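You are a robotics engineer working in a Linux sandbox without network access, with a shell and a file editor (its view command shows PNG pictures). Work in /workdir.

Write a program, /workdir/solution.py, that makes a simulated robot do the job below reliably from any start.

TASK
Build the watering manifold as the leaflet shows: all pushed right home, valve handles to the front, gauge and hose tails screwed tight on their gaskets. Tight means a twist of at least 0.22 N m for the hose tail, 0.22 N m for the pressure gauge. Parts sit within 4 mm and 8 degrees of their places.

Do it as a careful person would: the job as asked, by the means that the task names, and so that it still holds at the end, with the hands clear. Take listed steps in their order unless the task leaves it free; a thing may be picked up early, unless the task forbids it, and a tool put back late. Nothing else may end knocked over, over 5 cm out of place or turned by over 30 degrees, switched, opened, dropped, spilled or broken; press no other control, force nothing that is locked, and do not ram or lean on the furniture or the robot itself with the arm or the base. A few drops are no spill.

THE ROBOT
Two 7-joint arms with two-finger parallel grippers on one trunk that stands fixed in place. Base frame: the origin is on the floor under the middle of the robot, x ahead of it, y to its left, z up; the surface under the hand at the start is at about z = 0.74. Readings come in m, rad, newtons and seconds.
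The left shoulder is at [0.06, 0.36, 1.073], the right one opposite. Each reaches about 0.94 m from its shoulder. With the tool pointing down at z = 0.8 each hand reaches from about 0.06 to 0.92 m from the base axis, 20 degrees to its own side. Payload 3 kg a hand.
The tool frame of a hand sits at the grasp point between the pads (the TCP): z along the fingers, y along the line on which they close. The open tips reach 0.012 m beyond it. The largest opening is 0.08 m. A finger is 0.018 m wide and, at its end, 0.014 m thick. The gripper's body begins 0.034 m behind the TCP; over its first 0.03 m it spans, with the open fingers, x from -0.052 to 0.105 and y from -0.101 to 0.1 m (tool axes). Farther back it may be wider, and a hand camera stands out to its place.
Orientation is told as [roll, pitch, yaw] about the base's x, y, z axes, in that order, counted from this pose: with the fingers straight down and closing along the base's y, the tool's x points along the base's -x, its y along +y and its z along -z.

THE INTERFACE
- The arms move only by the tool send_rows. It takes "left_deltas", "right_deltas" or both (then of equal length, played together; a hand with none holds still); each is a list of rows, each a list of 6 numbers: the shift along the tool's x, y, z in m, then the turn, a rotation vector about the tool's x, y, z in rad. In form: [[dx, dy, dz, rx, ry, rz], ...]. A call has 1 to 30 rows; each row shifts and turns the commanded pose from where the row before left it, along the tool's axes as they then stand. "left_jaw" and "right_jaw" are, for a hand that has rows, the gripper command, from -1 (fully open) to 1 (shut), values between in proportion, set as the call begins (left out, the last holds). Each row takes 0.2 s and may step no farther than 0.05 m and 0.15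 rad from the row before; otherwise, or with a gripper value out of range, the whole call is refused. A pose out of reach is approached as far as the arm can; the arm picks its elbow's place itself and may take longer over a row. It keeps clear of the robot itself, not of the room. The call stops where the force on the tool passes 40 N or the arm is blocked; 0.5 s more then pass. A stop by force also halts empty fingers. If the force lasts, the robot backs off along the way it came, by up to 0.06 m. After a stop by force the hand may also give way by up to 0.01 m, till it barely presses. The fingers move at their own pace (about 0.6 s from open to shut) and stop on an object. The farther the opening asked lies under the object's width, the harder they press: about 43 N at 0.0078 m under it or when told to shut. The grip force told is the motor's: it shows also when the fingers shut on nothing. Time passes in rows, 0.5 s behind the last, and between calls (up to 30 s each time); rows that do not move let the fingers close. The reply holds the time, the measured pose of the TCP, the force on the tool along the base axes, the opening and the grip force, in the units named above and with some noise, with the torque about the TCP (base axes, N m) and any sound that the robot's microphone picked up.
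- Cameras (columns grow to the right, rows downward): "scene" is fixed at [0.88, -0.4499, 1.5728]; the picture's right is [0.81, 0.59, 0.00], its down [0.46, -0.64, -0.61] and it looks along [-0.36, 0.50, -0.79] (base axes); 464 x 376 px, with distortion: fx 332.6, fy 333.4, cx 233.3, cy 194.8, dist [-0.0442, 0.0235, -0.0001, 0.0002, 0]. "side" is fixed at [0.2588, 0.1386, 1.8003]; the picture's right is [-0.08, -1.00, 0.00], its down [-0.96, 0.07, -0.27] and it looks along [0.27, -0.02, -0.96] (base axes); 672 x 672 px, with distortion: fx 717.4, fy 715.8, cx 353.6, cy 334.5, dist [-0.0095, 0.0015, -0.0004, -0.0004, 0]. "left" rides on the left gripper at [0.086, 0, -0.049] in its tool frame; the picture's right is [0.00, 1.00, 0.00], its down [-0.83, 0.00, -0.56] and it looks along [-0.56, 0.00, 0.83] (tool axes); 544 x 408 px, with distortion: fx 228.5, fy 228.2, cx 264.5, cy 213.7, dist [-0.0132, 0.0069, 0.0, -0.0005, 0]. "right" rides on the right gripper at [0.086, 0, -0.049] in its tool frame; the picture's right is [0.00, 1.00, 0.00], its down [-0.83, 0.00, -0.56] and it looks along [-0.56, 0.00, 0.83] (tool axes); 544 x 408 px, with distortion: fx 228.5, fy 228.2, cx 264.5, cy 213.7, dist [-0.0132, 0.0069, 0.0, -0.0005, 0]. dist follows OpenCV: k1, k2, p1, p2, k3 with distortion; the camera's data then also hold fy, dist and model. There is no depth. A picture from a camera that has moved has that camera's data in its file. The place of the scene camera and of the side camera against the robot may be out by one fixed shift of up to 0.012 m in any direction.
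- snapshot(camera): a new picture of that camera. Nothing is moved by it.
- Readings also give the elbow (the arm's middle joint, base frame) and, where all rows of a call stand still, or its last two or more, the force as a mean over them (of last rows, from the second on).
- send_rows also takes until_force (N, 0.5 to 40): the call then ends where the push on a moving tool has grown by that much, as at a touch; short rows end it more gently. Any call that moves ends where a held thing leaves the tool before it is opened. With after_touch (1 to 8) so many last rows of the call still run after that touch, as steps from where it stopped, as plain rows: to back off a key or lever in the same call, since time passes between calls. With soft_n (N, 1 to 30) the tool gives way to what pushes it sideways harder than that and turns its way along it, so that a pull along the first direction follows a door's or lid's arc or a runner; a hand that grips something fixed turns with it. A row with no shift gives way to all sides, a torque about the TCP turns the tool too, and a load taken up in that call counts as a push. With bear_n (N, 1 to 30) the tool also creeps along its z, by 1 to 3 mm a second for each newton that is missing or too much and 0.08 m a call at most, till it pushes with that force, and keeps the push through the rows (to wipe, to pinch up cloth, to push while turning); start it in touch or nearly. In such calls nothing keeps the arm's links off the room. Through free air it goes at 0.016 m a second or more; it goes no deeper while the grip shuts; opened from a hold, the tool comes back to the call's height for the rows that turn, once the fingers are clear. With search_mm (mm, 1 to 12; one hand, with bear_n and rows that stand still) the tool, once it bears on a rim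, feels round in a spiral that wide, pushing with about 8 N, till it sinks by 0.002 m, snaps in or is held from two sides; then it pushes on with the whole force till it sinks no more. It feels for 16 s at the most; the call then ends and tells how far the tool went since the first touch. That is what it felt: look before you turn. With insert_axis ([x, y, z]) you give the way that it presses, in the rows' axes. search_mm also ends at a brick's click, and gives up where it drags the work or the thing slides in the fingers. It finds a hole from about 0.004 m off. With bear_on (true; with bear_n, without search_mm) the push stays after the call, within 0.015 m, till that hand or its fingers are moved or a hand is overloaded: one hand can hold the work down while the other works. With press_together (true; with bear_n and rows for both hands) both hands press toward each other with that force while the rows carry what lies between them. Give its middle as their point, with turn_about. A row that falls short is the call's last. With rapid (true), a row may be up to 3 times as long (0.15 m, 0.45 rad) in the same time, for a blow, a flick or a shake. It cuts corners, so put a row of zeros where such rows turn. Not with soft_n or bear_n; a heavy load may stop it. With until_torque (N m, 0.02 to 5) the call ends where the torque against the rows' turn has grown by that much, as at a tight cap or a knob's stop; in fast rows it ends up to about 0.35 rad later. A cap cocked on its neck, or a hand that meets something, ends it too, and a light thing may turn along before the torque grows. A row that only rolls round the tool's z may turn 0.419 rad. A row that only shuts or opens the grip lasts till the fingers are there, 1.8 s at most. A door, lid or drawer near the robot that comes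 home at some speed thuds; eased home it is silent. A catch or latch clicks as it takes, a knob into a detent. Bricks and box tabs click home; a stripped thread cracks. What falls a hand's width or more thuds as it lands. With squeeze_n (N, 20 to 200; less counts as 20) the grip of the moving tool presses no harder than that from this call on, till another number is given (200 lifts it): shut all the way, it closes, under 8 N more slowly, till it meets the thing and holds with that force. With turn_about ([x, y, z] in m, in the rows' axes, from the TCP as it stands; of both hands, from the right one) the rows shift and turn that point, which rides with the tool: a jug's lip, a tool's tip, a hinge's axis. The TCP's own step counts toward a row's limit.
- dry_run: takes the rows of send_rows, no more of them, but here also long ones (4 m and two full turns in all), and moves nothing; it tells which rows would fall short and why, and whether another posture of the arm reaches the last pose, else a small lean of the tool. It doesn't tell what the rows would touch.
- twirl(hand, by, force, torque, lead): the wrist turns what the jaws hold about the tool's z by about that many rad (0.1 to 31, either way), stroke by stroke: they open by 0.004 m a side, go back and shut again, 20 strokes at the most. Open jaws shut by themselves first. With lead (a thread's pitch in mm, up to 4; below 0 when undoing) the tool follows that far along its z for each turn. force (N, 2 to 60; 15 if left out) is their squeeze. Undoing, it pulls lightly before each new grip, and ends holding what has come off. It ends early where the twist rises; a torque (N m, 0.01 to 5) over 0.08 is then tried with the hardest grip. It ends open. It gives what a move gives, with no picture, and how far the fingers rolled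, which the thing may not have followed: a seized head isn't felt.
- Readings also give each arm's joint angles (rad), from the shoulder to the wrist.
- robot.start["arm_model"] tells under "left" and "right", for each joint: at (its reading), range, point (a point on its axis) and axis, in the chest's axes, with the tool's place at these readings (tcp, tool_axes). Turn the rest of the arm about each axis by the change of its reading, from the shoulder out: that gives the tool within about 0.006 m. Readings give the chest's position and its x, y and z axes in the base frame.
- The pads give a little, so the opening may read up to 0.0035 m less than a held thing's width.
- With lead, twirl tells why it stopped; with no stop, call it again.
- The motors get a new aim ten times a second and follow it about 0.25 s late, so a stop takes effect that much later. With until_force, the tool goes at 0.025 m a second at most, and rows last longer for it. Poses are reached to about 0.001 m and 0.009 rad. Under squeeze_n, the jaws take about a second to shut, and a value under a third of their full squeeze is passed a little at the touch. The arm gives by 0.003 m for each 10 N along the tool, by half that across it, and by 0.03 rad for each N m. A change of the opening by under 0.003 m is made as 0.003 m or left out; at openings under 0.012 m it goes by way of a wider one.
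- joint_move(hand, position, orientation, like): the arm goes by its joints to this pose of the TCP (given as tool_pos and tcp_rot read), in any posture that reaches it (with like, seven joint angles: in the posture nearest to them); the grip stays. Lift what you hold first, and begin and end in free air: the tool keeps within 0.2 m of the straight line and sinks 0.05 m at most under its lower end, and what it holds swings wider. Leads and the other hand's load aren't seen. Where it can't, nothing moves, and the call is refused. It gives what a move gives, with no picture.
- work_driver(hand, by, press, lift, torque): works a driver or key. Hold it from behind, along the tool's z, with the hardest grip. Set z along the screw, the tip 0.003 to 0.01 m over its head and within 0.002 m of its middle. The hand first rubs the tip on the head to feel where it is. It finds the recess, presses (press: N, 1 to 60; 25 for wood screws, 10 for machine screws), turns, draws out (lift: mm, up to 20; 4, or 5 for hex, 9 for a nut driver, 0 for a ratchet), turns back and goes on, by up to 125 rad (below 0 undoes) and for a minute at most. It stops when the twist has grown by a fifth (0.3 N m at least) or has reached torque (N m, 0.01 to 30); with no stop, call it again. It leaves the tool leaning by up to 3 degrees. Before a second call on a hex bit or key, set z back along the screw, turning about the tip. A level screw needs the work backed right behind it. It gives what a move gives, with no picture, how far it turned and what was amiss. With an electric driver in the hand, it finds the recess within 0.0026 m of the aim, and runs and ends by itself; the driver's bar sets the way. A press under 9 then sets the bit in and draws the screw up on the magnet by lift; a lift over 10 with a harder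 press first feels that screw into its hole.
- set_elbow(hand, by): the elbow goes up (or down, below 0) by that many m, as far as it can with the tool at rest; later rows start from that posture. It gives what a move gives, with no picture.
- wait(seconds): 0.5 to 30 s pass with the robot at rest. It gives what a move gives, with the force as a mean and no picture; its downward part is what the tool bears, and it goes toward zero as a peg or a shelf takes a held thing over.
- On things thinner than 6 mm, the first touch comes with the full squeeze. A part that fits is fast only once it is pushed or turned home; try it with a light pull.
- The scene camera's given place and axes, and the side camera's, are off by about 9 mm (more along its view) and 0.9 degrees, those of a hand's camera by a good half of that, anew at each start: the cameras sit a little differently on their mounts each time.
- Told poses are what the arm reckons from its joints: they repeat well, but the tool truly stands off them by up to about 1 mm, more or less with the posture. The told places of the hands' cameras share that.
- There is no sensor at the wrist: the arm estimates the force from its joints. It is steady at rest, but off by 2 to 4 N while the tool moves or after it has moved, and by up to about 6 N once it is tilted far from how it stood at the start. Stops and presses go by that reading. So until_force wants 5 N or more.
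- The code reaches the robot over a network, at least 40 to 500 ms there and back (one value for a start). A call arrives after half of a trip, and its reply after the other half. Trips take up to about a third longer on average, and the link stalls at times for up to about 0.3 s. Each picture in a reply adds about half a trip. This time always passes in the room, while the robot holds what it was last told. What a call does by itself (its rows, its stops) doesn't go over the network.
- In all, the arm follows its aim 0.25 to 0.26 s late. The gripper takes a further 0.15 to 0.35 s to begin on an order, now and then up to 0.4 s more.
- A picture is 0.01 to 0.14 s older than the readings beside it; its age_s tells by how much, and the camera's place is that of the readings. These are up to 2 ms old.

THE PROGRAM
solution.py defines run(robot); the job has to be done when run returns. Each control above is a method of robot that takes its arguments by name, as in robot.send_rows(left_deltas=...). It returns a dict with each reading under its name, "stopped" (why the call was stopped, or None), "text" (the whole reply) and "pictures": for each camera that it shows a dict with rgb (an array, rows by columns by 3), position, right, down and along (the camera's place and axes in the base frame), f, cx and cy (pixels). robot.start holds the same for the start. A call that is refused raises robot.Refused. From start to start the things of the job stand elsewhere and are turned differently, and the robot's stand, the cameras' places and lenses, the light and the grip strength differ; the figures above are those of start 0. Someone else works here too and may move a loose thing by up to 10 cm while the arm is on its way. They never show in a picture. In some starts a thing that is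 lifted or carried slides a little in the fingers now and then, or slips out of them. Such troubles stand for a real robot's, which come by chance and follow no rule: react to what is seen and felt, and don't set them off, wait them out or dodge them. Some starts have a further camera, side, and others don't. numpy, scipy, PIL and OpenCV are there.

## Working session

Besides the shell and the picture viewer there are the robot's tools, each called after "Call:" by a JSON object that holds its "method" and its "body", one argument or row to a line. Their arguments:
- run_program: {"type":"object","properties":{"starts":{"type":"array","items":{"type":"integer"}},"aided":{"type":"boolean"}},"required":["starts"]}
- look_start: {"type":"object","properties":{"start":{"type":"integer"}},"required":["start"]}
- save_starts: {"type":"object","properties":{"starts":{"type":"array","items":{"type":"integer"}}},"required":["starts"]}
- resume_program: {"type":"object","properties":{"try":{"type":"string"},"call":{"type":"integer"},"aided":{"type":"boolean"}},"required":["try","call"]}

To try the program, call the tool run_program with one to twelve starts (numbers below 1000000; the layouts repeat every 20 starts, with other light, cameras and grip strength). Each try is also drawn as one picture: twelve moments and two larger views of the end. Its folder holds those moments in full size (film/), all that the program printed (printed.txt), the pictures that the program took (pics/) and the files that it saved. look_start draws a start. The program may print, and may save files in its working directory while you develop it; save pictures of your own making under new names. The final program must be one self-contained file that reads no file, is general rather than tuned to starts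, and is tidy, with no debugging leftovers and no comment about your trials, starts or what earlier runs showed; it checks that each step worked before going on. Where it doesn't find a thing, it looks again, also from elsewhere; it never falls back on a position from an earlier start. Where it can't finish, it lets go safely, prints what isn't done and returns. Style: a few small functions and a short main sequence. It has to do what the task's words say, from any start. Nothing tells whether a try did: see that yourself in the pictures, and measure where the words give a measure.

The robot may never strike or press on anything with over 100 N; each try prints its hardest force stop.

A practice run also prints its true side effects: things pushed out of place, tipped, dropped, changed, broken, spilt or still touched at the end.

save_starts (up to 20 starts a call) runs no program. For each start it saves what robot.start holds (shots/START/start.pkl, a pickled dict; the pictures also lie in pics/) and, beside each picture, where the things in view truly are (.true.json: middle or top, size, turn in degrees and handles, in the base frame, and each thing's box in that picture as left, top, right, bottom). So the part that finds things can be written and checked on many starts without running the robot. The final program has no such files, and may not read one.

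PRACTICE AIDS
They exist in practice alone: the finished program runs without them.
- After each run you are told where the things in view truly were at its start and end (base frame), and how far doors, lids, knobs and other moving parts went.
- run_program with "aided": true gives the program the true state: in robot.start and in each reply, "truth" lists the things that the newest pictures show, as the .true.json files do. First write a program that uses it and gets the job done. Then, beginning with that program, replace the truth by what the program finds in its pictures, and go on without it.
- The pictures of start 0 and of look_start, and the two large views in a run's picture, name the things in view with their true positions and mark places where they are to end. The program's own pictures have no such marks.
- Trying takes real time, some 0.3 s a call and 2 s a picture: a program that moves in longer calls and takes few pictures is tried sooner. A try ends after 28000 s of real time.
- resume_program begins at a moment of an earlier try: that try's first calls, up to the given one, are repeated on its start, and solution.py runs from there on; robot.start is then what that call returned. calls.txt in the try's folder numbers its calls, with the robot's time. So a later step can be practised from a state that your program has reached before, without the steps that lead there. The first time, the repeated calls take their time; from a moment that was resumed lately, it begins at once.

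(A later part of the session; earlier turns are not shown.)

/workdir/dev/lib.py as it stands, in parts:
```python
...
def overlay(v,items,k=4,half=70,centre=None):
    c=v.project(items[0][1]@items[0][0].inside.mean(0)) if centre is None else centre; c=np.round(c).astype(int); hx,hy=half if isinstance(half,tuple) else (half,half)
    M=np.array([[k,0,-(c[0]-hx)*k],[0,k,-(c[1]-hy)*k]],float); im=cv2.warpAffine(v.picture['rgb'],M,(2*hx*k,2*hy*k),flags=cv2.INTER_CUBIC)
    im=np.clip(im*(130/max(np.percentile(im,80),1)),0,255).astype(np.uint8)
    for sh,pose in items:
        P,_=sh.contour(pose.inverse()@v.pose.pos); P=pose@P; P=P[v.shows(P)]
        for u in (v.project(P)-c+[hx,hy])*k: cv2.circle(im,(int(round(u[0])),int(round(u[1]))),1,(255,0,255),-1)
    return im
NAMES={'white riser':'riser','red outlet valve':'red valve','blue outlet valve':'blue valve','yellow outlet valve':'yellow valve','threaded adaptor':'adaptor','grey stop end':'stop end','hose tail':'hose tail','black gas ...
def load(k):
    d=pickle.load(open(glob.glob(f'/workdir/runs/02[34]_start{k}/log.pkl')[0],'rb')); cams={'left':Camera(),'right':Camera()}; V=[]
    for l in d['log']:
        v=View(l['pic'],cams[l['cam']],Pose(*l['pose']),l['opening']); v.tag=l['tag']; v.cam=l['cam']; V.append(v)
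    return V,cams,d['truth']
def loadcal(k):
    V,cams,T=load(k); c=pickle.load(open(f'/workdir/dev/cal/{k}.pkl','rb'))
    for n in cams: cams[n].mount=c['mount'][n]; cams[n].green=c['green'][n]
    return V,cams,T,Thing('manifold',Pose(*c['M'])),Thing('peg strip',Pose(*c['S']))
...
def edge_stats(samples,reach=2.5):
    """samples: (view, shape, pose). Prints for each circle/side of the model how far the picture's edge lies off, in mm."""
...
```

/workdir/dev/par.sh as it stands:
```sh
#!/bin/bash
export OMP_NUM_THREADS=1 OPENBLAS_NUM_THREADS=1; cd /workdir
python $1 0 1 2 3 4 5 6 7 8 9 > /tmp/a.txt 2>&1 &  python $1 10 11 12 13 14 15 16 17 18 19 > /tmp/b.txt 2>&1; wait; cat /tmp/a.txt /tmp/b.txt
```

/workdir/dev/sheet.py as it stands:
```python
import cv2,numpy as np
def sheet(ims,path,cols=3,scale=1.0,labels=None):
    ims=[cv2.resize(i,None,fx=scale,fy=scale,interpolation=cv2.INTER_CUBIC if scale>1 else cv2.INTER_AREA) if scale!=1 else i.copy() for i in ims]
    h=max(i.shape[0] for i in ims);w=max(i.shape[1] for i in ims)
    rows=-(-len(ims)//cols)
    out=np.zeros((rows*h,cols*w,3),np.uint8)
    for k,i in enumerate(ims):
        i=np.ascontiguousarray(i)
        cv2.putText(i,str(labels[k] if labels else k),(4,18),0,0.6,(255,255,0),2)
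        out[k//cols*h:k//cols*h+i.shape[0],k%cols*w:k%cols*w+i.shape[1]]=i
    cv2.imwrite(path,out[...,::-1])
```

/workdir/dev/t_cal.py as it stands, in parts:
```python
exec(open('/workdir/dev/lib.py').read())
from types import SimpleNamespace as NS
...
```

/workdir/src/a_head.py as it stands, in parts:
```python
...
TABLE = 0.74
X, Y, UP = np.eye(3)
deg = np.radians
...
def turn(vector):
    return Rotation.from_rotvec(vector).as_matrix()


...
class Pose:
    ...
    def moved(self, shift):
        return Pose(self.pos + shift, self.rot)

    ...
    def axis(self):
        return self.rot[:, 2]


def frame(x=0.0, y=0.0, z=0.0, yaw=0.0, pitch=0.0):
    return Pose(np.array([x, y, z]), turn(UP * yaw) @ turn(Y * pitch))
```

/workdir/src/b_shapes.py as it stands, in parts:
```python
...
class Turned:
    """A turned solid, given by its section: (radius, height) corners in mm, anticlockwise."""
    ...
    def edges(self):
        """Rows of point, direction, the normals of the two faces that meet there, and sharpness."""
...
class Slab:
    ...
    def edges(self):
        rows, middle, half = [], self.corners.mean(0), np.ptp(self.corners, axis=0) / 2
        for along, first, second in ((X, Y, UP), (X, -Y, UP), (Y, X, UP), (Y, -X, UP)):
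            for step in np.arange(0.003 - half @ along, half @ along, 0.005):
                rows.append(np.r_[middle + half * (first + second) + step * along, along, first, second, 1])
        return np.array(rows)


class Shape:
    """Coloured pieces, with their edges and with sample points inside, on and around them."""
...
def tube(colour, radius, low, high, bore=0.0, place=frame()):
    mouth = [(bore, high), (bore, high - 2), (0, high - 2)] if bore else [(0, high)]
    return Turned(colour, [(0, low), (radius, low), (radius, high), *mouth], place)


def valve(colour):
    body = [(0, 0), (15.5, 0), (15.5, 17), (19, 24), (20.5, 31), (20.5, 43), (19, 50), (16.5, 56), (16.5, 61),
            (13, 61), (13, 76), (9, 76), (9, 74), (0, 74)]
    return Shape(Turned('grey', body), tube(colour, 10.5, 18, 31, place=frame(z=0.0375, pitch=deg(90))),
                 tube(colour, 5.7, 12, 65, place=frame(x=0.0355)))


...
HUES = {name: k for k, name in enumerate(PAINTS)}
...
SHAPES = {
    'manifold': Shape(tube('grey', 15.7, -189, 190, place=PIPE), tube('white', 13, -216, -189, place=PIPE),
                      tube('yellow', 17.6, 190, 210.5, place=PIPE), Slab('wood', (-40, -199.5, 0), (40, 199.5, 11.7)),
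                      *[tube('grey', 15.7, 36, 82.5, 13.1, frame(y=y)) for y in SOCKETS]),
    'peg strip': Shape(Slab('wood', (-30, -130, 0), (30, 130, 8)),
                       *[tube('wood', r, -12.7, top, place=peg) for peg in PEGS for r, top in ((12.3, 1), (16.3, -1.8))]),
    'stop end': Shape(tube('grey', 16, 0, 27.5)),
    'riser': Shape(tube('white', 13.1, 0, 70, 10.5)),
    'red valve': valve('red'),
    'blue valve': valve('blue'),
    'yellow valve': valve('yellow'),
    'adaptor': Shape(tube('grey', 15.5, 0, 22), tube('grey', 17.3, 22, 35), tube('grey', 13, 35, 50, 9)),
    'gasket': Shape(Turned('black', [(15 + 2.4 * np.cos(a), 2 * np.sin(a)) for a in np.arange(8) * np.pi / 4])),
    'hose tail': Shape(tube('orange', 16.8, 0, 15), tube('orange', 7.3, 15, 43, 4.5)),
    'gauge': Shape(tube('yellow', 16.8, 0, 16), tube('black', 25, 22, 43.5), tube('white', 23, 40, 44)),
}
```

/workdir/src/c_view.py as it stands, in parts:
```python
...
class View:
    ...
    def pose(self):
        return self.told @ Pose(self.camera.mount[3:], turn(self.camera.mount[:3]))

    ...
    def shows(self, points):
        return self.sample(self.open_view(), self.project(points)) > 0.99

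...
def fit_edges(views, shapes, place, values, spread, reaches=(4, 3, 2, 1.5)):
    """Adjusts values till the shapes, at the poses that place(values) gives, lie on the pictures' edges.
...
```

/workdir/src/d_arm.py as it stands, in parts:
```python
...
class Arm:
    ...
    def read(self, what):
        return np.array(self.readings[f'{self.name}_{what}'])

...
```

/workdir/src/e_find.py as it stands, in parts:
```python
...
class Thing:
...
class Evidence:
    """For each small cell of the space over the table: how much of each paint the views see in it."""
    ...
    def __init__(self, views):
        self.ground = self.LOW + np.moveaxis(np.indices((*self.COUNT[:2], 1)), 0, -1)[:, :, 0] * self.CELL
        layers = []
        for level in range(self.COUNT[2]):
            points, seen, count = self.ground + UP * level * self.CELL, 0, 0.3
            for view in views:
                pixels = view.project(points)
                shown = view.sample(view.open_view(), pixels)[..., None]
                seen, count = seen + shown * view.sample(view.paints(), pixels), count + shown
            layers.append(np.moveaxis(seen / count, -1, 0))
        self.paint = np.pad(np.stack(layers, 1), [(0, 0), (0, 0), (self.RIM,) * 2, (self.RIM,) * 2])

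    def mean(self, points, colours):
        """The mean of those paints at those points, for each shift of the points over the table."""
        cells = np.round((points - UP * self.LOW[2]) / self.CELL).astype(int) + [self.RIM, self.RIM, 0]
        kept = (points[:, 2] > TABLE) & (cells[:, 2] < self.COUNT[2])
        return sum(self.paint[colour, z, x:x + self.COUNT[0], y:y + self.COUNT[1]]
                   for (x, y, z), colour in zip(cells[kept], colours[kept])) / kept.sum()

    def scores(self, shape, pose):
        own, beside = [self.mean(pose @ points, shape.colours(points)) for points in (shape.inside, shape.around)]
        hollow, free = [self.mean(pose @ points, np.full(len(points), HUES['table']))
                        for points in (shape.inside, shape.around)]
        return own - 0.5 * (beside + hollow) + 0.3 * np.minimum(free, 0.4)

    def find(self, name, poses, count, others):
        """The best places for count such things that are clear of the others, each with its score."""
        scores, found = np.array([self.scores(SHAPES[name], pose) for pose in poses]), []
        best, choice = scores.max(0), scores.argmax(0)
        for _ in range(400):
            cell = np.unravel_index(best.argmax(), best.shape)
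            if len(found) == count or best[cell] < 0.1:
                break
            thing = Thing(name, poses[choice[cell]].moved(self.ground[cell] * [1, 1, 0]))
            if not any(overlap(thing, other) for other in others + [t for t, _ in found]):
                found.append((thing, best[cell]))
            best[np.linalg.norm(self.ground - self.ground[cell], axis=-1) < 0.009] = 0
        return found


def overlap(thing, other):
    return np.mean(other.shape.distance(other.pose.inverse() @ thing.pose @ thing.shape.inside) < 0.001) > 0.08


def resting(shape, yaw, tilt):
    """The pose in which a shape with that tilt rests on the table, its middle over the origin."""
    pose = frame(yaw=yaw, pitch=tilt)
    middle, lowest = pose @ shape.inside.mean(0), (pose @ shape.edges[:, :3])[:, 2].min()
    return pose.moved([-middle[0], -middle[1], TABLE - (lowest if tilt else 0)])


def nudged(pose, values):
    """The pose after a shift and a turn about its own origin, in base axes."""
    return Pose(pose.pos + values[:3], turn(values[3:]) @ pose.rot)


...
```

View /workdir/v/a.png

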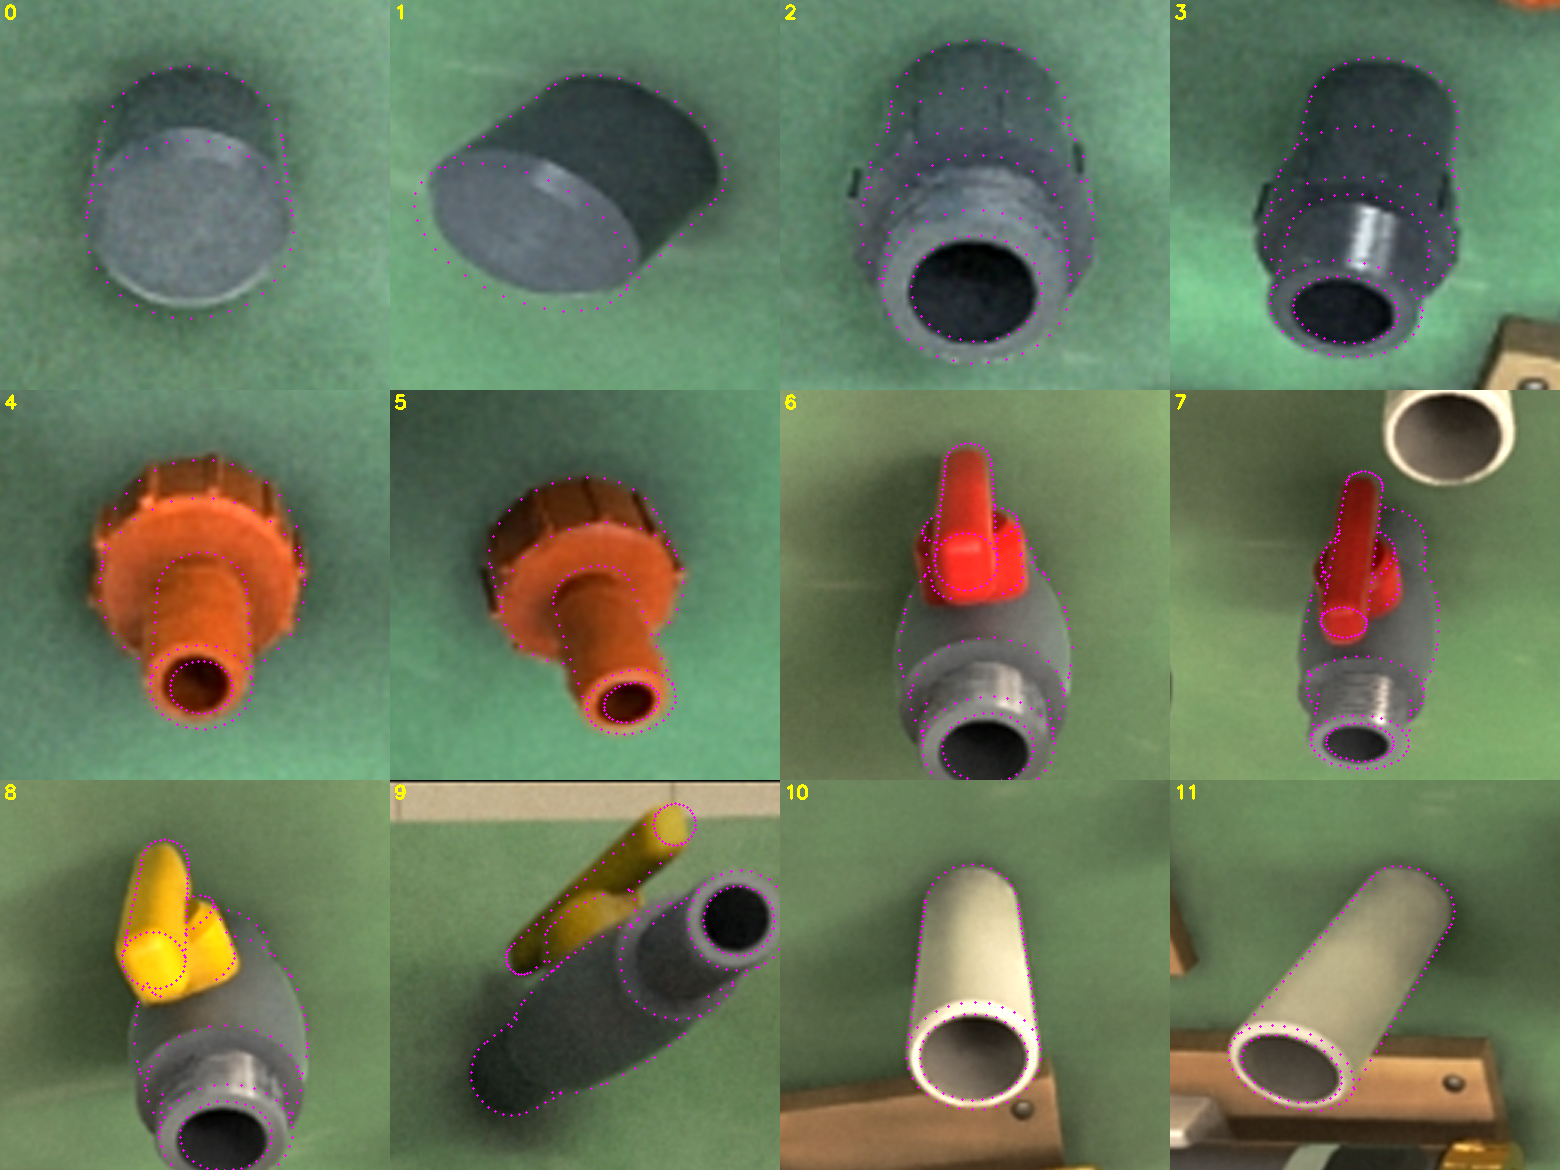

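```bash
cd /workdir; python - <<'E'
s=open('src/b_shapes.py').read()
s=s.replace("Shape(tube('grey', 16, 0, 27.5))","Shape(Turned('grey', [(13.2, 0), (15.8, 0), (15.8, 25), (14, 27.5), (0, 27.5), (0, 24), (13.2, 24)]))")
s=s.replace("Shape(tube('orange', 16.8, 0, 15), tube('orange', 7.3, 15, 43, 4.5))","""Shape(Turned('orange', [(13.3, 0), (16.5, 0), (16.5, 15), (7, 15), (7, 33), (8.2, 34), (6.5, 42.5),
                                         (4.7, 42.5), (4.7, 12), (13.3, 12)]))""")
open('src/b_shapes.py','w').write(s)
s=open('src/e_find.py').read()
a=s.index("def resting("); b=s.index("def nudged(")
s=s[:a]+'''def resting_poses(name):
    """The ways in which a part may rest on the table with its middle over the origin, upright first."""
    shape, yaws = SHAPES[name], np.arange(12) * np.pi / 6
    poses = [frame(yaw=yaw) for yaw in (yaws if 'valve' in name else [0])]
    for tilt, roll in LYING.get(name.split()[-1], []):
        poses += [frame(yaw=yaw, pitch=deg(tilt)) @ frame(yaw=deg(roll)) for yaw in (yaws if tilt < 180 else [0])]
    return [grounded(shape, pose.moved(-(pose @ shape.inside.mean(0)))) for pose in poses]


def grounded(shape, pose):
    return pose.moved(UP * (TABLE - (pose @ shape.edges[:, :3])[:, 2].min()))


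'''+s[b:]
s=s.replace("scores, found = np.array([self.scores(SHAPES[name], pose) for pose in poses]), []","scores, found = np.array([self.scores(SHAPES[name], p) - 0.04 * (p.axis[2] < 0.9) for p in poses]), []")
open('src/e_find.py','w').write(s)
s=open('src/b_shapes.py').read()
s+='''# Tilt and roll, in degrees, of the parts that have fallen over.
LYING = {'end': [(90, 0), (180, 0)], 'riser': [(90, 0)], 'valve': [(90, 70), (90, -70)], 'adaptor': [(90, 0), (180, 0)],
         'tail': [(112, 0)], 'gauge': [(70, 0), (180, 0)]}
'''
open('src/b_shapes.py','w').write(s)
E
cat > dev/t_det.py <<'E'
exec(open('/workdir/dev/lib.py').read())
for k in map(int,sys.argv[1:]):
    V,cams,T,M,S=loadcal(k); t0=time.time()
    E=Evidence([v for v in V if v.tag in('survey','cal')]); t1=time.time(); things=[M,S]; s='%2d '%k
    for name,count in (('red valve',1),('blue valve',1),('yellow valve',1),('gauge',1),('hose tail',3),('riser',4),('adaptor',1),('stop end',1)):
        F=E.find(name,resting_poses(name),count+1,things); s+=' | '+name[:3]
        for t,sc in F[:count]:
            things.append(t); tr=[x for x in T if NAMES.get(x['name'])==name]; s+=' %.2f'%sc
            if t.pose.axis[2]<0.9: s+='L'
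            if tr:
                x=min(tr,key=lambda x:np.linalg.norm(np.array(x['centre'])-t.middle)); e=np.linalg.norm((np.array(x['centre'])-t.middle)[:2])
                if e>0.011 or (x['tilt']>20)!=(t.pose.axis[2]<0.9): s+='(BAD %.3f)'%e
        s+=' [%.2f]'%(F[count][1] if len(F)>count else 0)
    print(s,'%.0f %.0f'%(t1-t0,time.time()-t1))
    pickle.dump([(t.name,t.pose.pos,t.pose.rot) for t in things[2:]],open(f'/workdir/dev/cal/det{k}.pkl','wb'))
E
dev/par.sh dev/t_det.py
```

```text
 0  | red 0.60 [0.38] | blu 0.74 [0.38] | yel 0.72 [0.25] | gau 0.47 [0.35] | hos 0.87 0.86 0.85 [0.19] | ris 0.83 0.75 0.74 0.69 [0.67] | ada 0.73 [0.64] | sto 0.69 [0.58] 3 2
 1  | red 0.76 [0.38] | blu 0.62 [0.39] | yel 0.70 [0.25] | gau 0.45 [0.31] | hos 0.85 0.82L 0.79L [0.22] | ris 0.81 0.81 0.80 0.73 [0.61] | ada 0.74 [0.67] | sto 0.70 [0.50] 2 2
 2  | red 0.71 [0.36] | blu 0.69 [0.36] | yel 0.71 [0.23] | gau 0.50 [0.31] | hos 0.89 0.87 0.80L [0.17] | ris 0.83 0.82 0.81 0.76 [0.67] | ada 0.73 [0.62] | sto 0.68 [0.42] 3 2
 3  | red 0.67 [0.37] | blu 0.69 [0.37] | yel 0.63 [0.17] | gau 0.49 [0.33] | hos 0.87 0.86 0.85 [0.18] | ris 0.81 0.78 0.76 0.71L(BAD 0.264) [0.71] | ada 0.67L(BAD 0.374) [0.61] | sto 0.55(BAD 0.379) [0.38] 3 2
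 4  | red 0.59 [0.41] | blu 0.54 [0.37] | yel 0.66 [0.26] | gau 0.46 [0.33] | hos 0.89 0.84L 0.75L(BAD 0.011) [0.21] | ris 0.82 0.82 0.81 0.74 [0.64] | ada 0.63 [0.61] | sto 0.69 [0.47] 3 2
 5  | red 0.68 [0.39] | blu 0.78 [0.37] | yel 0.65 [0.23] | gau 0.43 [0.32] | hos 0.85 0.83L 0.81 [0.35] | ris 0.82 0.81 0.80 0.75 [0.69] | ada 0.67 [0.65] | sto 0.70 [0.35] 3 2
 6  | red 0.61 [0.33] | blu 0.68 [0.36] | yel 0.71 [0.24] | gau 0.51 [0.30] | hos 0.87 0.86 0.80L(BAD 0.012) [0.41] | ris 0.79 0.79 0.77 0.66 [0.63] | ada 0.75L(BAD 0.004) [0.65] | sto 0.68 [0.34] 3 2
 7  | red 0.73 [0.41] | blu 0.67 [0.36] | yel 0.66 [0.24] | gau 0.40 [0.30] | hos 0.83 0.77 0.75L [0.45] | ris 0.75 0.75 0.72 0.70 [0.67] | ada 0.73 [0.65] | sto 0.71 [0.60] 3 2
 8  | red 0.67 [0.39] | blu 0.76 [0.39] | yel 0.66 [0.18] | gau 0.47 [0.34] | hos 0.85 0.79L(BAD 0.013) 0.76L [0.38] | ris 0.81 0.75 0.74 0.71L(BAD 0.236) [0.68] | ada 0.66L(BAD 0.003) [0.57] | sto 0.56 [0.40] 3 2
 9  | red 0.69 [0.35] | blu 0.71 [0.35] | yel 0.74 [0.26] | gau 0.55 [0.34] | hos 0.89 0.89 0.83 [0.19] | ris 0.83 0.79 0.76 0.72 [0.63] | ada 0.77 [0.59] | sto 0.66 [0.43] 3 2
10  | red 0.72 [0.38] | blu 0.63 [0.38] | yel 0.75 [0.28] | gau 0.45 [0.32] | hos 0.89 0.86 0.82 [0.30] | ris 0.83 0.83 0.81 0.71 [0.64] | ada 0.72 [0.64] | sto 0.67 [0.34] 3 2
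11  | red 0.61 [0.40] | blu 0.64 [0.40] | yel 0.71 [0.23] | gau 0.49 [0.34] | hos 0.89 0.85L 0.81L [0.19] | ris 0.82 0.79 0.75 0.72 [0.65] | ada 0.72 [0.66] | sto 0.69 [0.32] 3 2
12  | red 0.65 [0.33] | blu 0.62 [0.35] | yel 0.71 [0.24] | gau 0.47 [0.34] | hos 0.89 0.88 0.79L [0.15] | ris 0.79 0.78 0.76 0.70 [0.67] | ada 0.74 [0.66] | sto 0.72 [0.48] 3 2
13  | red 0.55 [0.43] | blu 0.71 [0.37] | yel 0.74 [0.27] | gau 0.52 [0.31] | hos 0.91 0.89 0.87L [0.40] | ris 0.83 0.81 0.80 0.78 [0.66] | ada 0.76 [0.62] | sto 0.63 [0.44] 3 2
14  | red 0.64 [0.35] | blu 0.59 [0.36] | yel 0.71 [0.22] | gau 0.51 [0.33] | hos 0.87 0.87 0.85 [0.50] | ris 0.81 0.77 0.75 0.71 [0.68] | ada 0.74 [0.57] | sto 0.68 [0.37] 3 2
15  | red 0.63 [0.36] | blu 0.69 [0.34] | yel 0.69 [0.27] | gau 0.48 [0.35] | hos 0.86 0.83 0.81L [0.38] | ris 0.82 0.81 0.76 0.76 [0.71] | ada 0.70 [0.67] | sto 0.72 [0.36] 3 2
16  | red 0.72 [0.38] | blu 0.64 [0.38] | yel 0.70 [0.23] | gau 0.43 [0.36] | hos 0.89 0.88 0.77L(BAD 0.012) [0.20] | ris 0.84 0.80 0.79 0.68L(BAD 0.160) [0.67] | ada 0.68L(BAD 0.003) [0.63] | sto 0.70 [0.38] 3 2
17  | red 0.69 [0.39] | blu 0.64 [0.39] | yel 0.71 [0.31] | gau 0.49 [0.34] | hos 0.85 0.82L 0.81 [0.34] | ris 0.80 0.73 0.72 0.64L(BAD 0.156) [0.64] | ada 0.77 [0.66] | sto 0.69 [0.39] 3 2
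18  | red 0.71 [0.37] | blu 0.70 [0.38] | yel 0.69 [0.23] | gau 0.49 [0.32] | hos 0.86 0.85 0.83L [0.47] | ris 0.81 0.78 0.77 0.66 [0.65] | ada 0.74L(BAD 0.008) [0.67] | sto 0.67 [0.35] 3 2
19  | red 0.78 [0.40] | blu 0.53 [0.35] | yel 0.73 [0.24] | gau 0.45 [0.32] | hos 0.87 0.86 0.78L [0.44] | ris 0.81 0.78 0.76 0.74 [0.70] | ada 0.66(BAD 0.083) [0.64] | sto 0.55(BAD 0.087) [0.50] 3 2
```

```bash
cd /workdir; python - <<'E'
s=open('src/e_find.py').read()
s=s.replace('''        self.paint = np.pad(np.stack(layers, 1), [(0, 0), (0, 0), (self.RIM,) * 2, (self.RIM,) * 2])
''','''        self.paint = np.pad(np.stack(layers, 1), [(0, 0), (0, 0), (self.RIM,) * 2, (self.RIM,) * 2])
        self.paint[HUES['table']] = np.minimum(self.paint[HUES['table']] / 0.3, 1)  # a few views tell that a cell is empty
''')
s=s.replace("return own - 0.5 * (beside + hollow) + 0.3 * np.minimum(free, 0.4)","return own - 0.4 * beside + 0.5 * (free - hollow)")
a=s.index("    def find("); b=s.index("def overlap(")
s=s[:a]+'''    def candidates(self, name, poses, others):
        """Likely places for such a thing that are clear of the others, the best first."""
        scores = np.array([self.scores(SHAPES[name], pose) - 0.1 * (pose.axis[2] < 0.9) for pose in poses])
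        tilts = np.array([round(pose.axis[2], 2) for pose in poses])
        for _ in range(200):
            choice, *cell = np.unravel_index(scores.argmax(), scores.shape)
            spot, score = self.ground[tuple(cell)], scores.max()
            if score < 0.3:
                return
            thing = Thing(name, poses[choice].moved(spot * [1, 1, 0])); thing.score = score  # DEV
            scores[np.ix_(tilts == tilts[choice], *[range(max(k - 3, 0), min(k + 4, n)) for k, n in zip(cell, self.COUNT)])] = 0
            if not any(overlap(thing, other) for other in others):
                yield thing


'''+s[b:]
s+='''

def refine(thing, views, reaches=(4, 3, 2, 1.5), spread=(0.004, 0.004, 0, 0, 0, 0.3)):
    """Lays a thing on the edges in the views that show it best. Returns the share of its contours that was met."""
    def place(values):
        return [nudged(thing.pose.moved(-middle), values).moved(middle)]

    middle = thing.pose.pos if thing.pose.axis[2] > 0.9 else thing.middle
    views = [view for view in views if view.shows(thing.pose @ thing.shape.inside).mean() > 0.7]
    views = sorted(views, key=lambda view: np.linalg.norm(view.pose.pos - middle))[:6]
    values, met = fit_edges(views, [thing.shape], place, np.zeros(6), np.array(spread), reaches)
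    thing.pose = place(values)[0]
    return met
'''
s=s.replace('''        return [nudged(thing.pose.moved(-middle), values).moved(middle)]''','''        return [Pose(middle + values[:3], turn(values[3:])) @ thing.pose.moved(-middle)]''')
open('src/e_find.py','w').write(s)
E
cat > dev/t_det.py <<'E'
exec(open('/workdir/dev/lib.py').read())
for k in map(int,sys.argv[1:]):
    V,cams,T,M,S=loadcal(k); t0=time.time(); V=[v for v in V if v.tag in('survey','cal')]
    E=Evidence(V); t1=time.time(); things=[M,S]; s='%2d '%k
    for name,count in (('red valve',1),('blue valve',1),('yellow valve',1),('gauge',1),('hose tail',3),('riser',4),('adaptor',1),('stop end',1)):
        s+=' | '+name[:3]; n=0
        for t in itertools.islice(E.candidates(name,resting_poses(name),things),count+1):
            met=refine(t,V); tr=[x for x in T if NAMES.get(x['name'])==name]; s+=' %d/%d'%(t.score*100,met*100); ok=n<count
            if t.pose.axis[2]<0.9: s+='L'
            if tr:
                x=min(tr,key=lambda x:np.linalg.norm(np.array(x['centre'])-t.middle)); e=np.linalg.norm((np.array(x['centre'])-t.middle)[:2])
                ok=not(e>0.014 or (x['tilt']>20)!=(t.pose.axis[2]<0.9))
            if ok: things.append(t); n+=1
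            else: s+='x'
        if n<count: s+=' MISSING'
    print(s,'%.0f %.0f'%(t1-t0,time.time()-t1))
    pickle.dump([(t.name,t.pose.pos,t.pose.rot) for t in things[2:]],open(f'/workdir/dev/cal/det{k}.pkl','wb'))
E
dev/par.sh dev/t_det.py
```

```text
 0  | red 85/49 71/55x | blu 108/62 71/55x | yel 106/55 49/27x | gau 79/65 46/19x | hos 120/61 119/51 118/55 33/39x | ris 116/62 110/87 109/75 98/55 79/15x | ada 109/57 95/22x | sto 95/66 74/46Lx 3 4
 1  | red 101/62 70/71x | blu 91/64 70/71x | yel 102/71 47/25x | gau 76/70 44/12x | hos 119/53 107/47L 105/58L 34/16Lx | ris 117/88 117/85 116/91 108/71 71/20x | ada 110/58 97/26x | sto 95/68 69/23Lx 2 5
 2  | red 98/60 69/67x | blu 104/69 69/67x | yel 105/67 46/19x | gau 81/67 43/19x | hos 121/61 120/61 104/53L 52/25Lx | ris 119/70 116/89 114/68 114/67 74/32Lx | ada 109/60 93/17x | sto 94/52 44/14Lx 3 4
 3  | red 96/65 69/66x | blu 102/73 69/66x | yel 96/66 41/10x | gau 80/57 43/11x | hos 120/56 119/59 118/58 53/20Lx | ris 117/73 114/86 113/93 98/65 78/35Lx | ada 98/29 94/27x | sto 100/66 42/13Lx 3 4
 4  | red 91/57 71/60x | blu 81/65 71/60x | yel 102/60 42/20x | gau 75/61 48/16x | hos 123/56 112/55L 101/51L 30/22Lx | ris 120/60 117/77 116/79 100/65 77/16x | ada 96/63 89/21x | sto 93/45 50/11Lx 2 5
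 5  | red 101/62 71/72x | blu 111/72 64/67x | yel 94/67 47/20x | gau 74/64 44/22x | hos 118/65 114/59 108/62L 41/23x | ris 120/87 119/71 113/71 112/85 81/30Lx | ada 103/63 93/24x | sto 95/66 32/17Lx 3 4
 6  | red 89/55 67/66x | blu 104/66 62/58x | yel 103/58 45/20x | gau 80/67 47/16x | hos 120/66 120/63 107/61L 37/16Lx | ris 115/68 115/77 111/81 101/67 72/36Lx | ada 107/54 92/34Lx | sto 93/71 42/18Lx 3 4
 7  | red 101/51 70/71x | blu 99/71 60/59x | yel 97/59 47/19x | gau 72/60 42/9x | hos 114/53 106/46 96/44L 52/35x | ris 110/92 109/80 107/67 101/77 76/27Lx | ada 111/55 94/25x | sto 97/69 68/67Lx 3 4
 8  | red 97/57 69/67x | blu 107/67 69/67x | yel 97/67 41/14x | gau 75/64 47/20x | hos 119/50 104/45L 98/57L 41/18Lx | ris 113/69 113/75 110/76 88/88 83/33Lx | ada 95/55 82/30x | sto 77/65 56/19Lx 3 5
 9  | red 93/60 63/65x | blu 99/55 63/65x | yel 104/65 49/17x | gau 88/67 47/21x | hos 123/65 121/60 117/60 | ris 120/84 113/87 109/60 94/69 84/41Lx | ada 113/62 91/24x | sto 91/59 51/13Lx 3 4
10  | red 99/49 65/53x | blu 94/52 65/53x | yel 105/53 49/19x | gau 76/70 43/10x | hos 121/53 119/48 116/56 49/22Lx | ris 120/60 120/52 119/78 106/76 76/21x | ada 109/62 88/17Lx | sto 92/57 42/10x 3 4
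11  | red 91/58 73/54x | blu 95/64 73/54x | yel 106/54 44/14x | gau 78/67 43/19x | hos 122/59 111/53L 107/49L | ris 119/82 112/88 108/72 103/54 74/31Lx | ada 108/67 93/26x | sto 94/60 38/12Lx 3 4
12  | red 93/58 65/62x | blu 89/45 65/62x | yel 104/62 47/21x | gau 76/55 49/15x | hos 123/57 122/63 104/62L 30/30x | ris 114/71 112/76 110/64 108/70 76/19x | ada 107/64 95/31x | sto 98/71 51/50Lx 3 4
13  | red 84/60 78/70x | blu 106/70 68/58x | yel 106/57 50/20x | gau 83/76 43/28x | hos 124/59 121/56 111/49L 47/31x | ris 118/85 116/68 116/89 115/80 77/21x | ada 106/61 94/30x | sto 90/66 46/14Lx 3 4
14  | red 97/59 64/53x | blu 91/55 64/53x | yel 102/39 43/14x | gau 82/62 47/14x | hos 120/56 120/52 118/58 54/34x | ris 118/77 113/92 104/79 103/60 80/32Lx | ada 108/50 85/12x | sto 93/40 33/21Lx 3 4
15  | red 94/68 69/65x | blu 103/65 66/64x | yel 102/64 44/16x | gau 80/62 47/15x | hos 118/60 117/59 102/54L 47/21x | ris 119/66 118/62 112/69 108/83 81/27Lx | ada 104/60 96/28x | sto 97/72 46/26Lx 3 5
16  | red 100/52 72/63x | blu 93/60 72/63x | yel 106/63 42/16x | gau 71/62 46/17x | hos 123/49 120/62 103/57L 44/19Lx | ris 122/66 113/70 112/59 102/82 79/40Lx | ada 98/56 92/27x | sto 94/67 52/20Lx 3 5
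17  | red 103/61 72/62x | blu 95/67 72/62x | yel 105/62 48/16x | gau 80/59 44/17Lx | hos 119/65 112/67 104/47L 42/20x | ris 116/91 107/93 104/72 88/72 74/27Lx | ada 111/67 97/23x | sto 94/66 42/15Lx 3 5
18  | red 102/66 69/59x | blu 106/58 68/59x | yel 101/59 47/15x | gau 77/58 45/15x | hos 120/57 119/52 108/49L 49/27Lx | ris 119/79 114/76 102/71 100/78 76/37Lx | ada 105/60 97/22x | sto 91/54 36/12x 3 4
19  | red 108/58 67/66x | blu 80/67 66/54x | yel 105/54 37/20x | gau 74/62 43/22Lx | hos 119/55 118/55 96/53L 51/22x | ris 116/60 113/73 110/59 107/88 81/30Lx | ada 95/29x 95/39 | sto 90/60 54/14Lx 3 4
```

```bash
cd /workdir; cat >> dev/lib.py <<'E'
def loaddet(k): return [Thing(n,Pose(p,r)) for n,p,r in pickle.load(open(f'/workdir/dev/cal/det{k}.pkl','rb'))]
E
cat > /tmp/e.py <<'E'
exec(open('/workdir/dev/lib.py').read())
from collections import defaultdict
A=defaultdict(list); ims=[]
for k in (0,1,2,5,7,9,11,12,13,15):
    V,cams,T,M,S=loadcal(k)
    for t in loaddet(k):
        for c in cams:
            vs=[v for v in V if v.cam==c and v.shows(t.pose@t.shape.inside).mean()>0.9 and np.linalg.norm(v.pose.pos-t.middle)<0.27]
            if len(vs)<2: continue
            met=refine(t,vs); A[t.name.split()[-1]]+=[(v,t.shape,t.pose) for v in vs[:5]]
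            if (t.name=='gauge' and len(ims)<6) or (t.name=='hose tail' and t.pose.axis[2]<0 and k==1): ims+=[overlay(v,[(t.shape,t.pose)],k=4,half=45) for v in sorted(vs,key=lambda v:np.linalg.norm(v.pose.pos-t.middle))[:2]]
for n in A:
    print(n); A[n]=[(v,A[n][0][1],p) for v,s,p in A[n]]; edge_stats(A[n],2.5)
sheet(ims[:8],'v/a.png',4)
E
python /tmp/e.py | grep -v -E "^  (red|blue|yellow) side (6|10|11).0" | awk '$0!~/ n +[0-9]{1,2} /'
```

```text
valve
  grey ring 15.5 0.0                       n   558 strength 0.85 hit 0.72  dr +0.38 dz +0.43
  grey ring 19.0 24.0                      n   227 strength 0.55 hit 0.38  dr +0.62 dz +1.04
  grey ring 20.5 31.0                      n   112 strength 0.88 hit 0.74  dr -0.15 dz -0.50
  grey side 20.0 36                        n   136 strength 0.92 hit 0.72  dr +0.14 dz +0.00
  grey side 20.0 42                        n   155 strength 0.94 hit 0.66  dr +0.46 dz +0.00
  grey ring 20.5 43.0                      n   122 strength 0.91 hit 0.70  dr +0.09 dz +1.33
  grey ring 19.0 50.0                      n   114 strength 0.83 hit 0.46  dr +0.27 dz +2.13
  grey ring 16.5 61.0                      n  1017 strength 0.62 hit 0.54  dr +1.38 dz +1.13
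  grey side 13.0 66                        n   172 strength 0.67 hit 0.49  dr +0.02 dz +0.00
  grey side 13.0 72                        n   170 strength 0.95 hit 0.76  dr +0.13 dz +0.00
  grey ring 13.0 76.0                      n  1396 strength 0.88 hit 0.61  dr -0.11 dz -0.19
  grey ring 9.0 76.0                       n  1392 strength 1.00 hit 0.94  dr -0.22 dz +0.36
  red ring 5.7 12.0                        n   621 strength 0.77 hit 0.48  dr -0.01 dz +2.26
  red ring 10.5 18.0                       n   309 strength 0.90 hit 0.61  dr +1.11 dz -0.25
  red ring 10.5 31.0                       n   645 strength 0.70 hit 0.33  dr +0.60 dz -0.54
  red ring 5.7 65.0                        n  1428 strength 0.84 hit 0.36  dr +0.30 dz -0.26
gauge
  black ring 25.0 22.0                     n   271 strength 0.93 hit 0.72  dr -0.57 dz +1.88
  black ring 25.0 43.5                     n   577 strength 0.83 hit 0.52  dr +0.11 dz +0.43
  white ring 23.0 44.0                     n   577 strength 1.00 hit 0.93  dr -0.32 dz -0.05
  yellow ring 16.8 0.0                     n   264 strength 0.99 hit 0.83  dr -0.10 dz +0.15
tail
  orange ring 13.3 0.0                     n  1542 strength 0.70 hit 0.35  dr +0.67 dz -0.32
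  orange ring 16.5 0.0                     n  2450 strength 0.96 hit 0.73  dr -0.07 dz -0.44
  orange side 16.0 0                       n   257 strength 0.97 hit 0.49  dr +0.49 dz +0.00
  orange side 16.0 6                       n   516 strength 0.96 hit 0.44  dr +0.39 dz +0.00
  orange ring 4.7 12.0                     n   681 strength 0.61 hit 0.35  dr +0.20 dz -0.27
  orange side 16.0 12                      n   515 strength 0.97 hit 0.61  dr +0.62 dz +0.00
  orange ring 16.5 15.0                    n  3294 strength 0.97 hit 0.71  dr +0.36 dz +0.12
  orange side 7.0 18                       n   432 strength 0.77 hit 0.44  dr +0.33 dz +0.00
  orange side 7.0 24                       n   468 strength 0.85 hit 0.62  dr +0.85 dz +0.00
  orange side 7.0 30                       n   350 strength 0.90 hit 0.66  dr +0.85 dz +0.00
  orange ring 8.2 34.0                     n  2411 strength 0.63 hit 0.29  dr -0.11 dz +0.60
  orange side 8.0 36                       n   256 strength 0.99 hit 0.75  dr +0.37 dz +0.00
  orange side 7.0 42                       n   258 strength 0.99 hit 0.84  dr +0.55 dz +0.00
  orange side 5.0 42                       n   160 strength 0.99 hit 0.81  dr -0.42 dz +0.00
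  orange ring 6.5 42.5                     n  3413 strength 0.96 hit 0.78  dr +0.65 dz -0.08
  orange ring 4.7 42.5                     n  2977 strength 0.97 hit 0.76  dr -0.16 dz +0.48
riser
  white ring 13.1 0.0                      n  1973 strength 0.85 hit 0.75  dr -0.34 dz +1.12
  white side 13.0 0                        n   268 strength 0.88 hit 0.83  dr -0.20 dz +0.00
  white side 13.0 6                        n   536 strength 0.89 hit 0.84  dr -0.13 dz +0.00
  white side 13.0 12                       n   536 strength 0.90 hit 0.84  dr -0.12 dz +0.00
  white side 13.0 18                       n   536 strength 0.93 hit 0.86  dr -0.13 dz +0.00
  white side 13.0 24                       n   536 strength 0.95 hit 0.89  dr -0.15 dz +0.00
  white side 13.0 30                       n   536 strength 0.96 hit 0.89  dr -0.14 dz +0.00
  white side 13.0 36                       n   536 strength 0.96 hit 0.91  dr -0.13 dz +0.00
  white side 13.0 42                       n   536 strength 0.97 hit 0.91  dr -0.14 dz +0.00
  white side 13.0 48                       n   536 strength 0.97 hit 0.90  dr -0.14 dz +0.00
  white side 13.0 54                       n   534 strength 0.98 hit 0.91  dr -0.15 dz +0.00
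  white side 13.0 60                       n   529 strength 0.97 hit 0.87  dr -0.21 dz +0.00
  white side 13.0 66                       n   517 strength 0.98 hit 0.85  dr -0.27 dz +0.00
  white ring 13.1 70.0                     n  4092 strength 0.97 hit 0.75  dr -0.17 dz -0.59
  white ring 10.5 70.0                     n  4131 strength 1.00 hit 0.91  dr -0.10 dz +0.22
end
  grey ring 15.8 0.0                       n   265 strength 0.89 hit 0.75  dr -0.09 dz +0.12
  grey ring 13.2 0.0                       n   159 strength 0.19 hit 0.06  dr -0.12 dz +0.03
  grey ring 15.8 25.0                      n   241 strength 1.00 hit 0.90  dr +0.06 dz -0.64
  grey ring 14.0 27.5                      n   576 strength 0.78 hit 0.37  dr -0.28 dz +0.48
adaptor
  grey ring 15.5 0.0                       n   201 strength 0.92 hit 0.84  dr +0.18 dz +0.28
  grey ring 17.3 22.0                      n   199 strength 0.48 hit 0.26  dr -0.15 dz -0.01
  grey ring 17.3 35.0                      n   316 strength 0.78 hit 0.63  dr +0.73 dz +1.16
  grey ring 13.0 35.0                      n   208 strength 0.63 hit 0.49  dr -0.44 dz +1.54
  grey ring 13.0 50.0                      n   432 strength 0.85 hit 0.63  dr -0.03 dz -0.46
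  grey ring 9.0 50.0                       n   433 strength 1.00 hit 0.96  dr -0.26 dz +0.38
```

View /workdir/v/a.png

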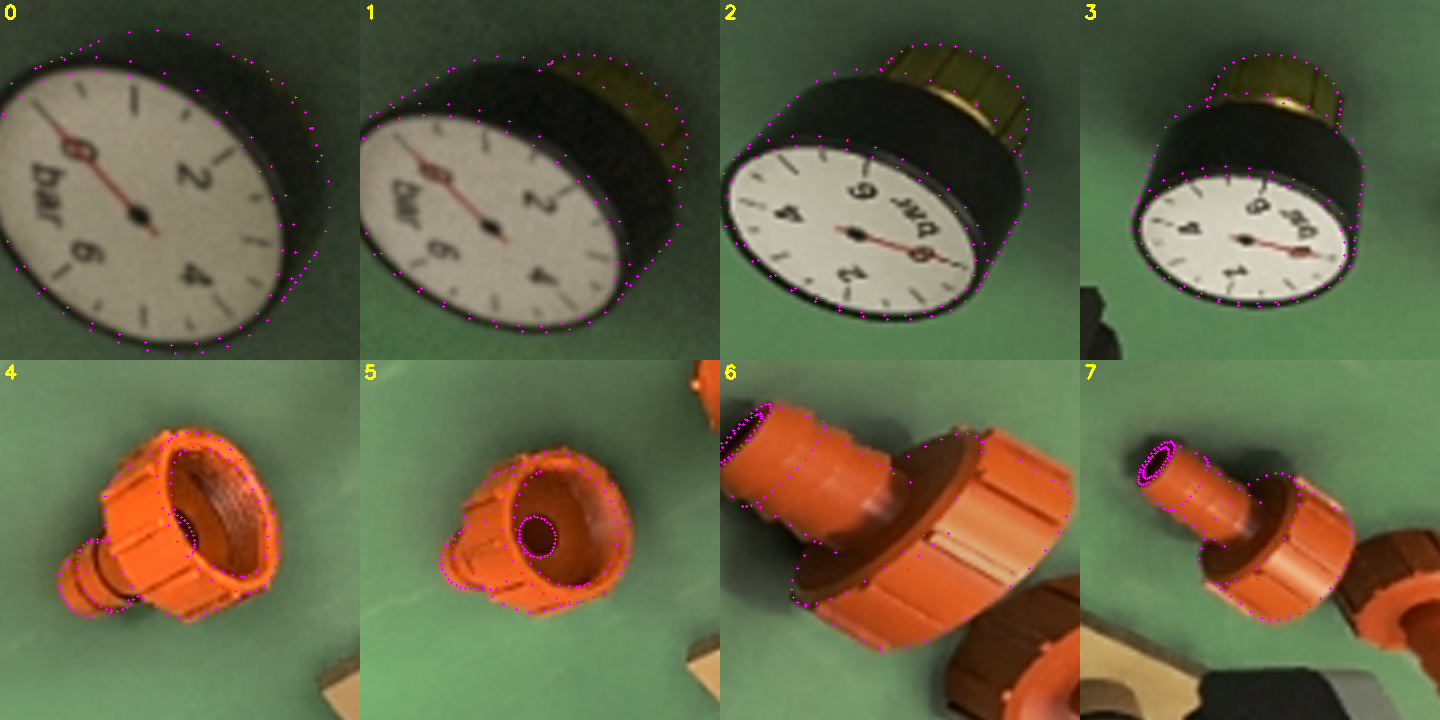

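```bash
cd /workdir; python - <<'E'
s=open('src/b_shapes.py').read()
s=s.replace("[(0, 0), (15.5, 0), (15.5, 17), (19, 24), (20.5, 31), (20.5, 43), (19, 50), (16.5, 56), (16.5, 61),\n            (13, 61), (13, 76), (9, 76), (9, 74), (0, 74)]","[(0, 0), (15.7, 0), (15.7, 15), (19.2, 24), (20.5, 31), (20.7, 44), (19.5, 52), (17.8, 62), (13, 62),\n            (13, 76), (8.8, 76), (8.8, 74), (0, 74)]")
s=s.replace("tube(colour, 10.5, 18, 31,","tube(colour, 11.3, 18, 30.5,").replace("tube(colour, 5.7, 12, 65,","tube(colour, 5.8, 13.5, 65,")
s=s.replace("tube('white', 13.1, 0, 70, 10.5)","tube('white', 13, 0, 70, 10.4)")
s=s.replace("tube('grey', 15.5, 0, 22), tube('grey', 17.3, 22, 35), tube('grey', 13, 35, 50, 9)","tube('grey', 15.7, 0, 22), tube('grey', 17.8, 22, 36), tube('grey', 13, 36, 50, 8.8)")
s=s.replace("""[(13.3, 0), (16.5, 0), (16.5, 15), (7, 15), (7, 33), (8.2, 34), (6.5, 42.5),
                                         (4.7, 42.5), (4.7, 12), (13.3, 12)]""","""[(13.7, 0), (16.8, 0), (16.8, 15), (7.8, 15), (7.9, 36), (7.1, 42.6),
                                         (4.6, 42.6), (4.6, 12), (13.7, 12)]""")
s=s.replace("tube('black', 25, 22, 43.5), tube('white', 23, 40, 44)","tube('black', 24.9, 23.5, 43.7), tube('white', 22.7, 40, 44)")
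s=s.replace("(15.8, 25), (14, 27.5)","(15.8, 24.5), (14, 27.5)")
open('src/b_shapes.py','w').write(s)
E
cat dev/ring5.py; tail -c 3500 runs/018_start0/printed.txt | cut -c1-220
```

```text
def run(robot):
    L=Arm(robot,'left');A=Arm(robot,'right'); Arm.last=robot.wait(seconds=0.5)
    A.go(A.p+UP*0.05); A.go([0.45,-0.3,1.05],rot(0))
    c=np.array([0.512,0.116,0.765]); R=rot(np.radians(-4))
    def ser(w,n=5):
        t0=Arm.last['t']; L.jaw(w); o=[]; dt=Arm.last['t']-t0; st=Arm.last['stopped']
        for i in range(n):
            o.append('%.1f/%.1f'%(Arm.last['left_width']*1000,Arm.last['left_grip_force'])); Arm.last=robot.wait(seconds=0.5)
        print('%.2f'%(w*1000),'dt %.1f'%dt,' '.join(o),'STOP' if st else '')
        L.jaw(0.040)
    L.go([0.5,c[1],1.0],R,jaw=0.044)
    for w in (0.0336,0.0335,0.0334,0.0333,0.0332): ser(w)
    L.go(c+UP*0.02,R); L.go(c,R,step=0.006); L.go(c,R)
    for w in (0.034,0.0338,0.0336,0.0335,0.0334,0.0333,0.0332,0.0331,0.033,0.0332,0.0334,0.0336,0.0338,0.034,0.032,0.032,0.0331,0.0331,0.032,0.0336,0.0336,0.032,0.034,0.031,0.0325,0.0325,0.0,0.0336,0.0336): ser(w)
    print(Arm.last['text'])
[(32.0, 7.3), (33.11, 40.4), (33.11, 3.8), (33.58, 0.3), (33.42, 0.6), (33.31, 3.5), (33.73, 0.4), (33.58, 0.5)]
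0 lift 7 0.2 0.1 [  1.  -0. -19.]
[(32.0, 7.5), (33.15, 40.5), (33.15, 3.6), (33.58, 0.3), (33.42, 0.0), (33.2, 3.5), (33.62, 0.5), (33.49, 0.6)]
0 lift 7 0.1 0.2 [ -0.   0. -19.]
[(32.0, 7.7), (33.18, 41.0), (33.18, 3.0), (33.51, 0.5), (33.38, 0.1), (33.18, 3.8), (33.65, 0.7), (33.56, 0.3)]
0 lift 7 0.1 0.2 [  0.   1. -19.]
 before [0.6179 0.2424 0.9289] ([0.516, 0.182, 0.761], -94.0, 0) 0.0
 in [0.6186 0.2424 0.916 ] ([0.516, 0.182, 0.761], -94.0, 0) 0.0 [0.4, 0.4, 0.7] None
 on ([0.516, 0.182, 0.761], -94.0, 0)
[(32.0, 7.1), (33.07, 40.3), (33.07, 3.8), (33.55, 0.4), (33.4, 0.1), (33.2, 3.1), (33.55, 0.7), (33.45, 0.4)]
1 lift 7 0.0 0.1 [  1.  -0. -19.]
[(32.0, 7.4), (33.13, 40.5), (33.13, 4.6), (33.75, 0.0), (33.53, 0.1), (33.33, 0.1), (33.13, 3.7), (33.58, 0.6)]
1 lift 7 0.1 0.0 [  1.  -0. -19.]
[(32.0, 7.7), (33.18, 40.4), (33.18, 3.8), (33.65, 0.5), (33.53, 0.3), (33.36, 0.1), (33.16, 3.8), (33.64, 0.4)]
1 lift 7 0.0 0.0 [  1.  -0. -19.]
 before [0.6179 0.1476 0.9289] ([0.516, 0.182, 0.761], -94.0, 0) 0.1
 in [0.6176 0.1476 0.9168] ([0.516, 0.182, 0.761], -94.0, 0) 0.1 [1.3, 0.9, 0.7] None
 on ([0.516, 0.182, 0.761], -94.0, 0)
[(32.0, 8.0), (33.24, 40.2), (33.24, 3.5), (33.65, 0.5), (33.53, 0.1), (33.33, 0.0), (33.11, 3.3), (33.49, 0.0)]
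2 lift 7 0.0 0.1 [ -1.   1. -19.]
[(32.0, 7.3), (33.11, 40.8), (33.11, 3.2), (33.47, 0.6), (33.36, 0.3), (33.2, 3.6), (33.64, 0.4), (33.49, 0.4)]
2 lift 7 0.0 0.2 [  0.  -1. -19.]
[(32.0, 6.8), (33.02, 4.9), (33.69, 0.7), (33.6, 0.3), (33.44, 0.4), (33.29, 3.9), (33.78, 0.8)]
2 lift 6 0.8 0.1 [-0.  1. -4.]
 before [0.6182 0.0518 0.9289] ([0.618, 0.052, 0.925], -89.0, 0) 0.8
 in [0.6174 0.052  0.9165] ([0.617, 0.053, 0.912], -89.0, 1) 1.3 [0.9, 0.2, 0.6] None
 on ([0.619, 0.053, 0.905], -89.0, 0)
[(32.0, 7.4), (33.13, 41.0), (33.13, 3.5), (33.55, 0.8)]
3 lift 3 0.8 0.8 [ 1.  0. -4.]
 before [ 0.6182 -0.0424  0.9023] ([0.618, -0.042, 0.898], -21.0, 0) 0.7
 in [ 0.6179 -0.0421  0.8912] ([0.618, -0.042, 0.887], -22.0, 15) 0.9 [0.6, -0.2, 1.6] None
 on ([0.618, -0.042, 0.887], -22.0, 15)
```

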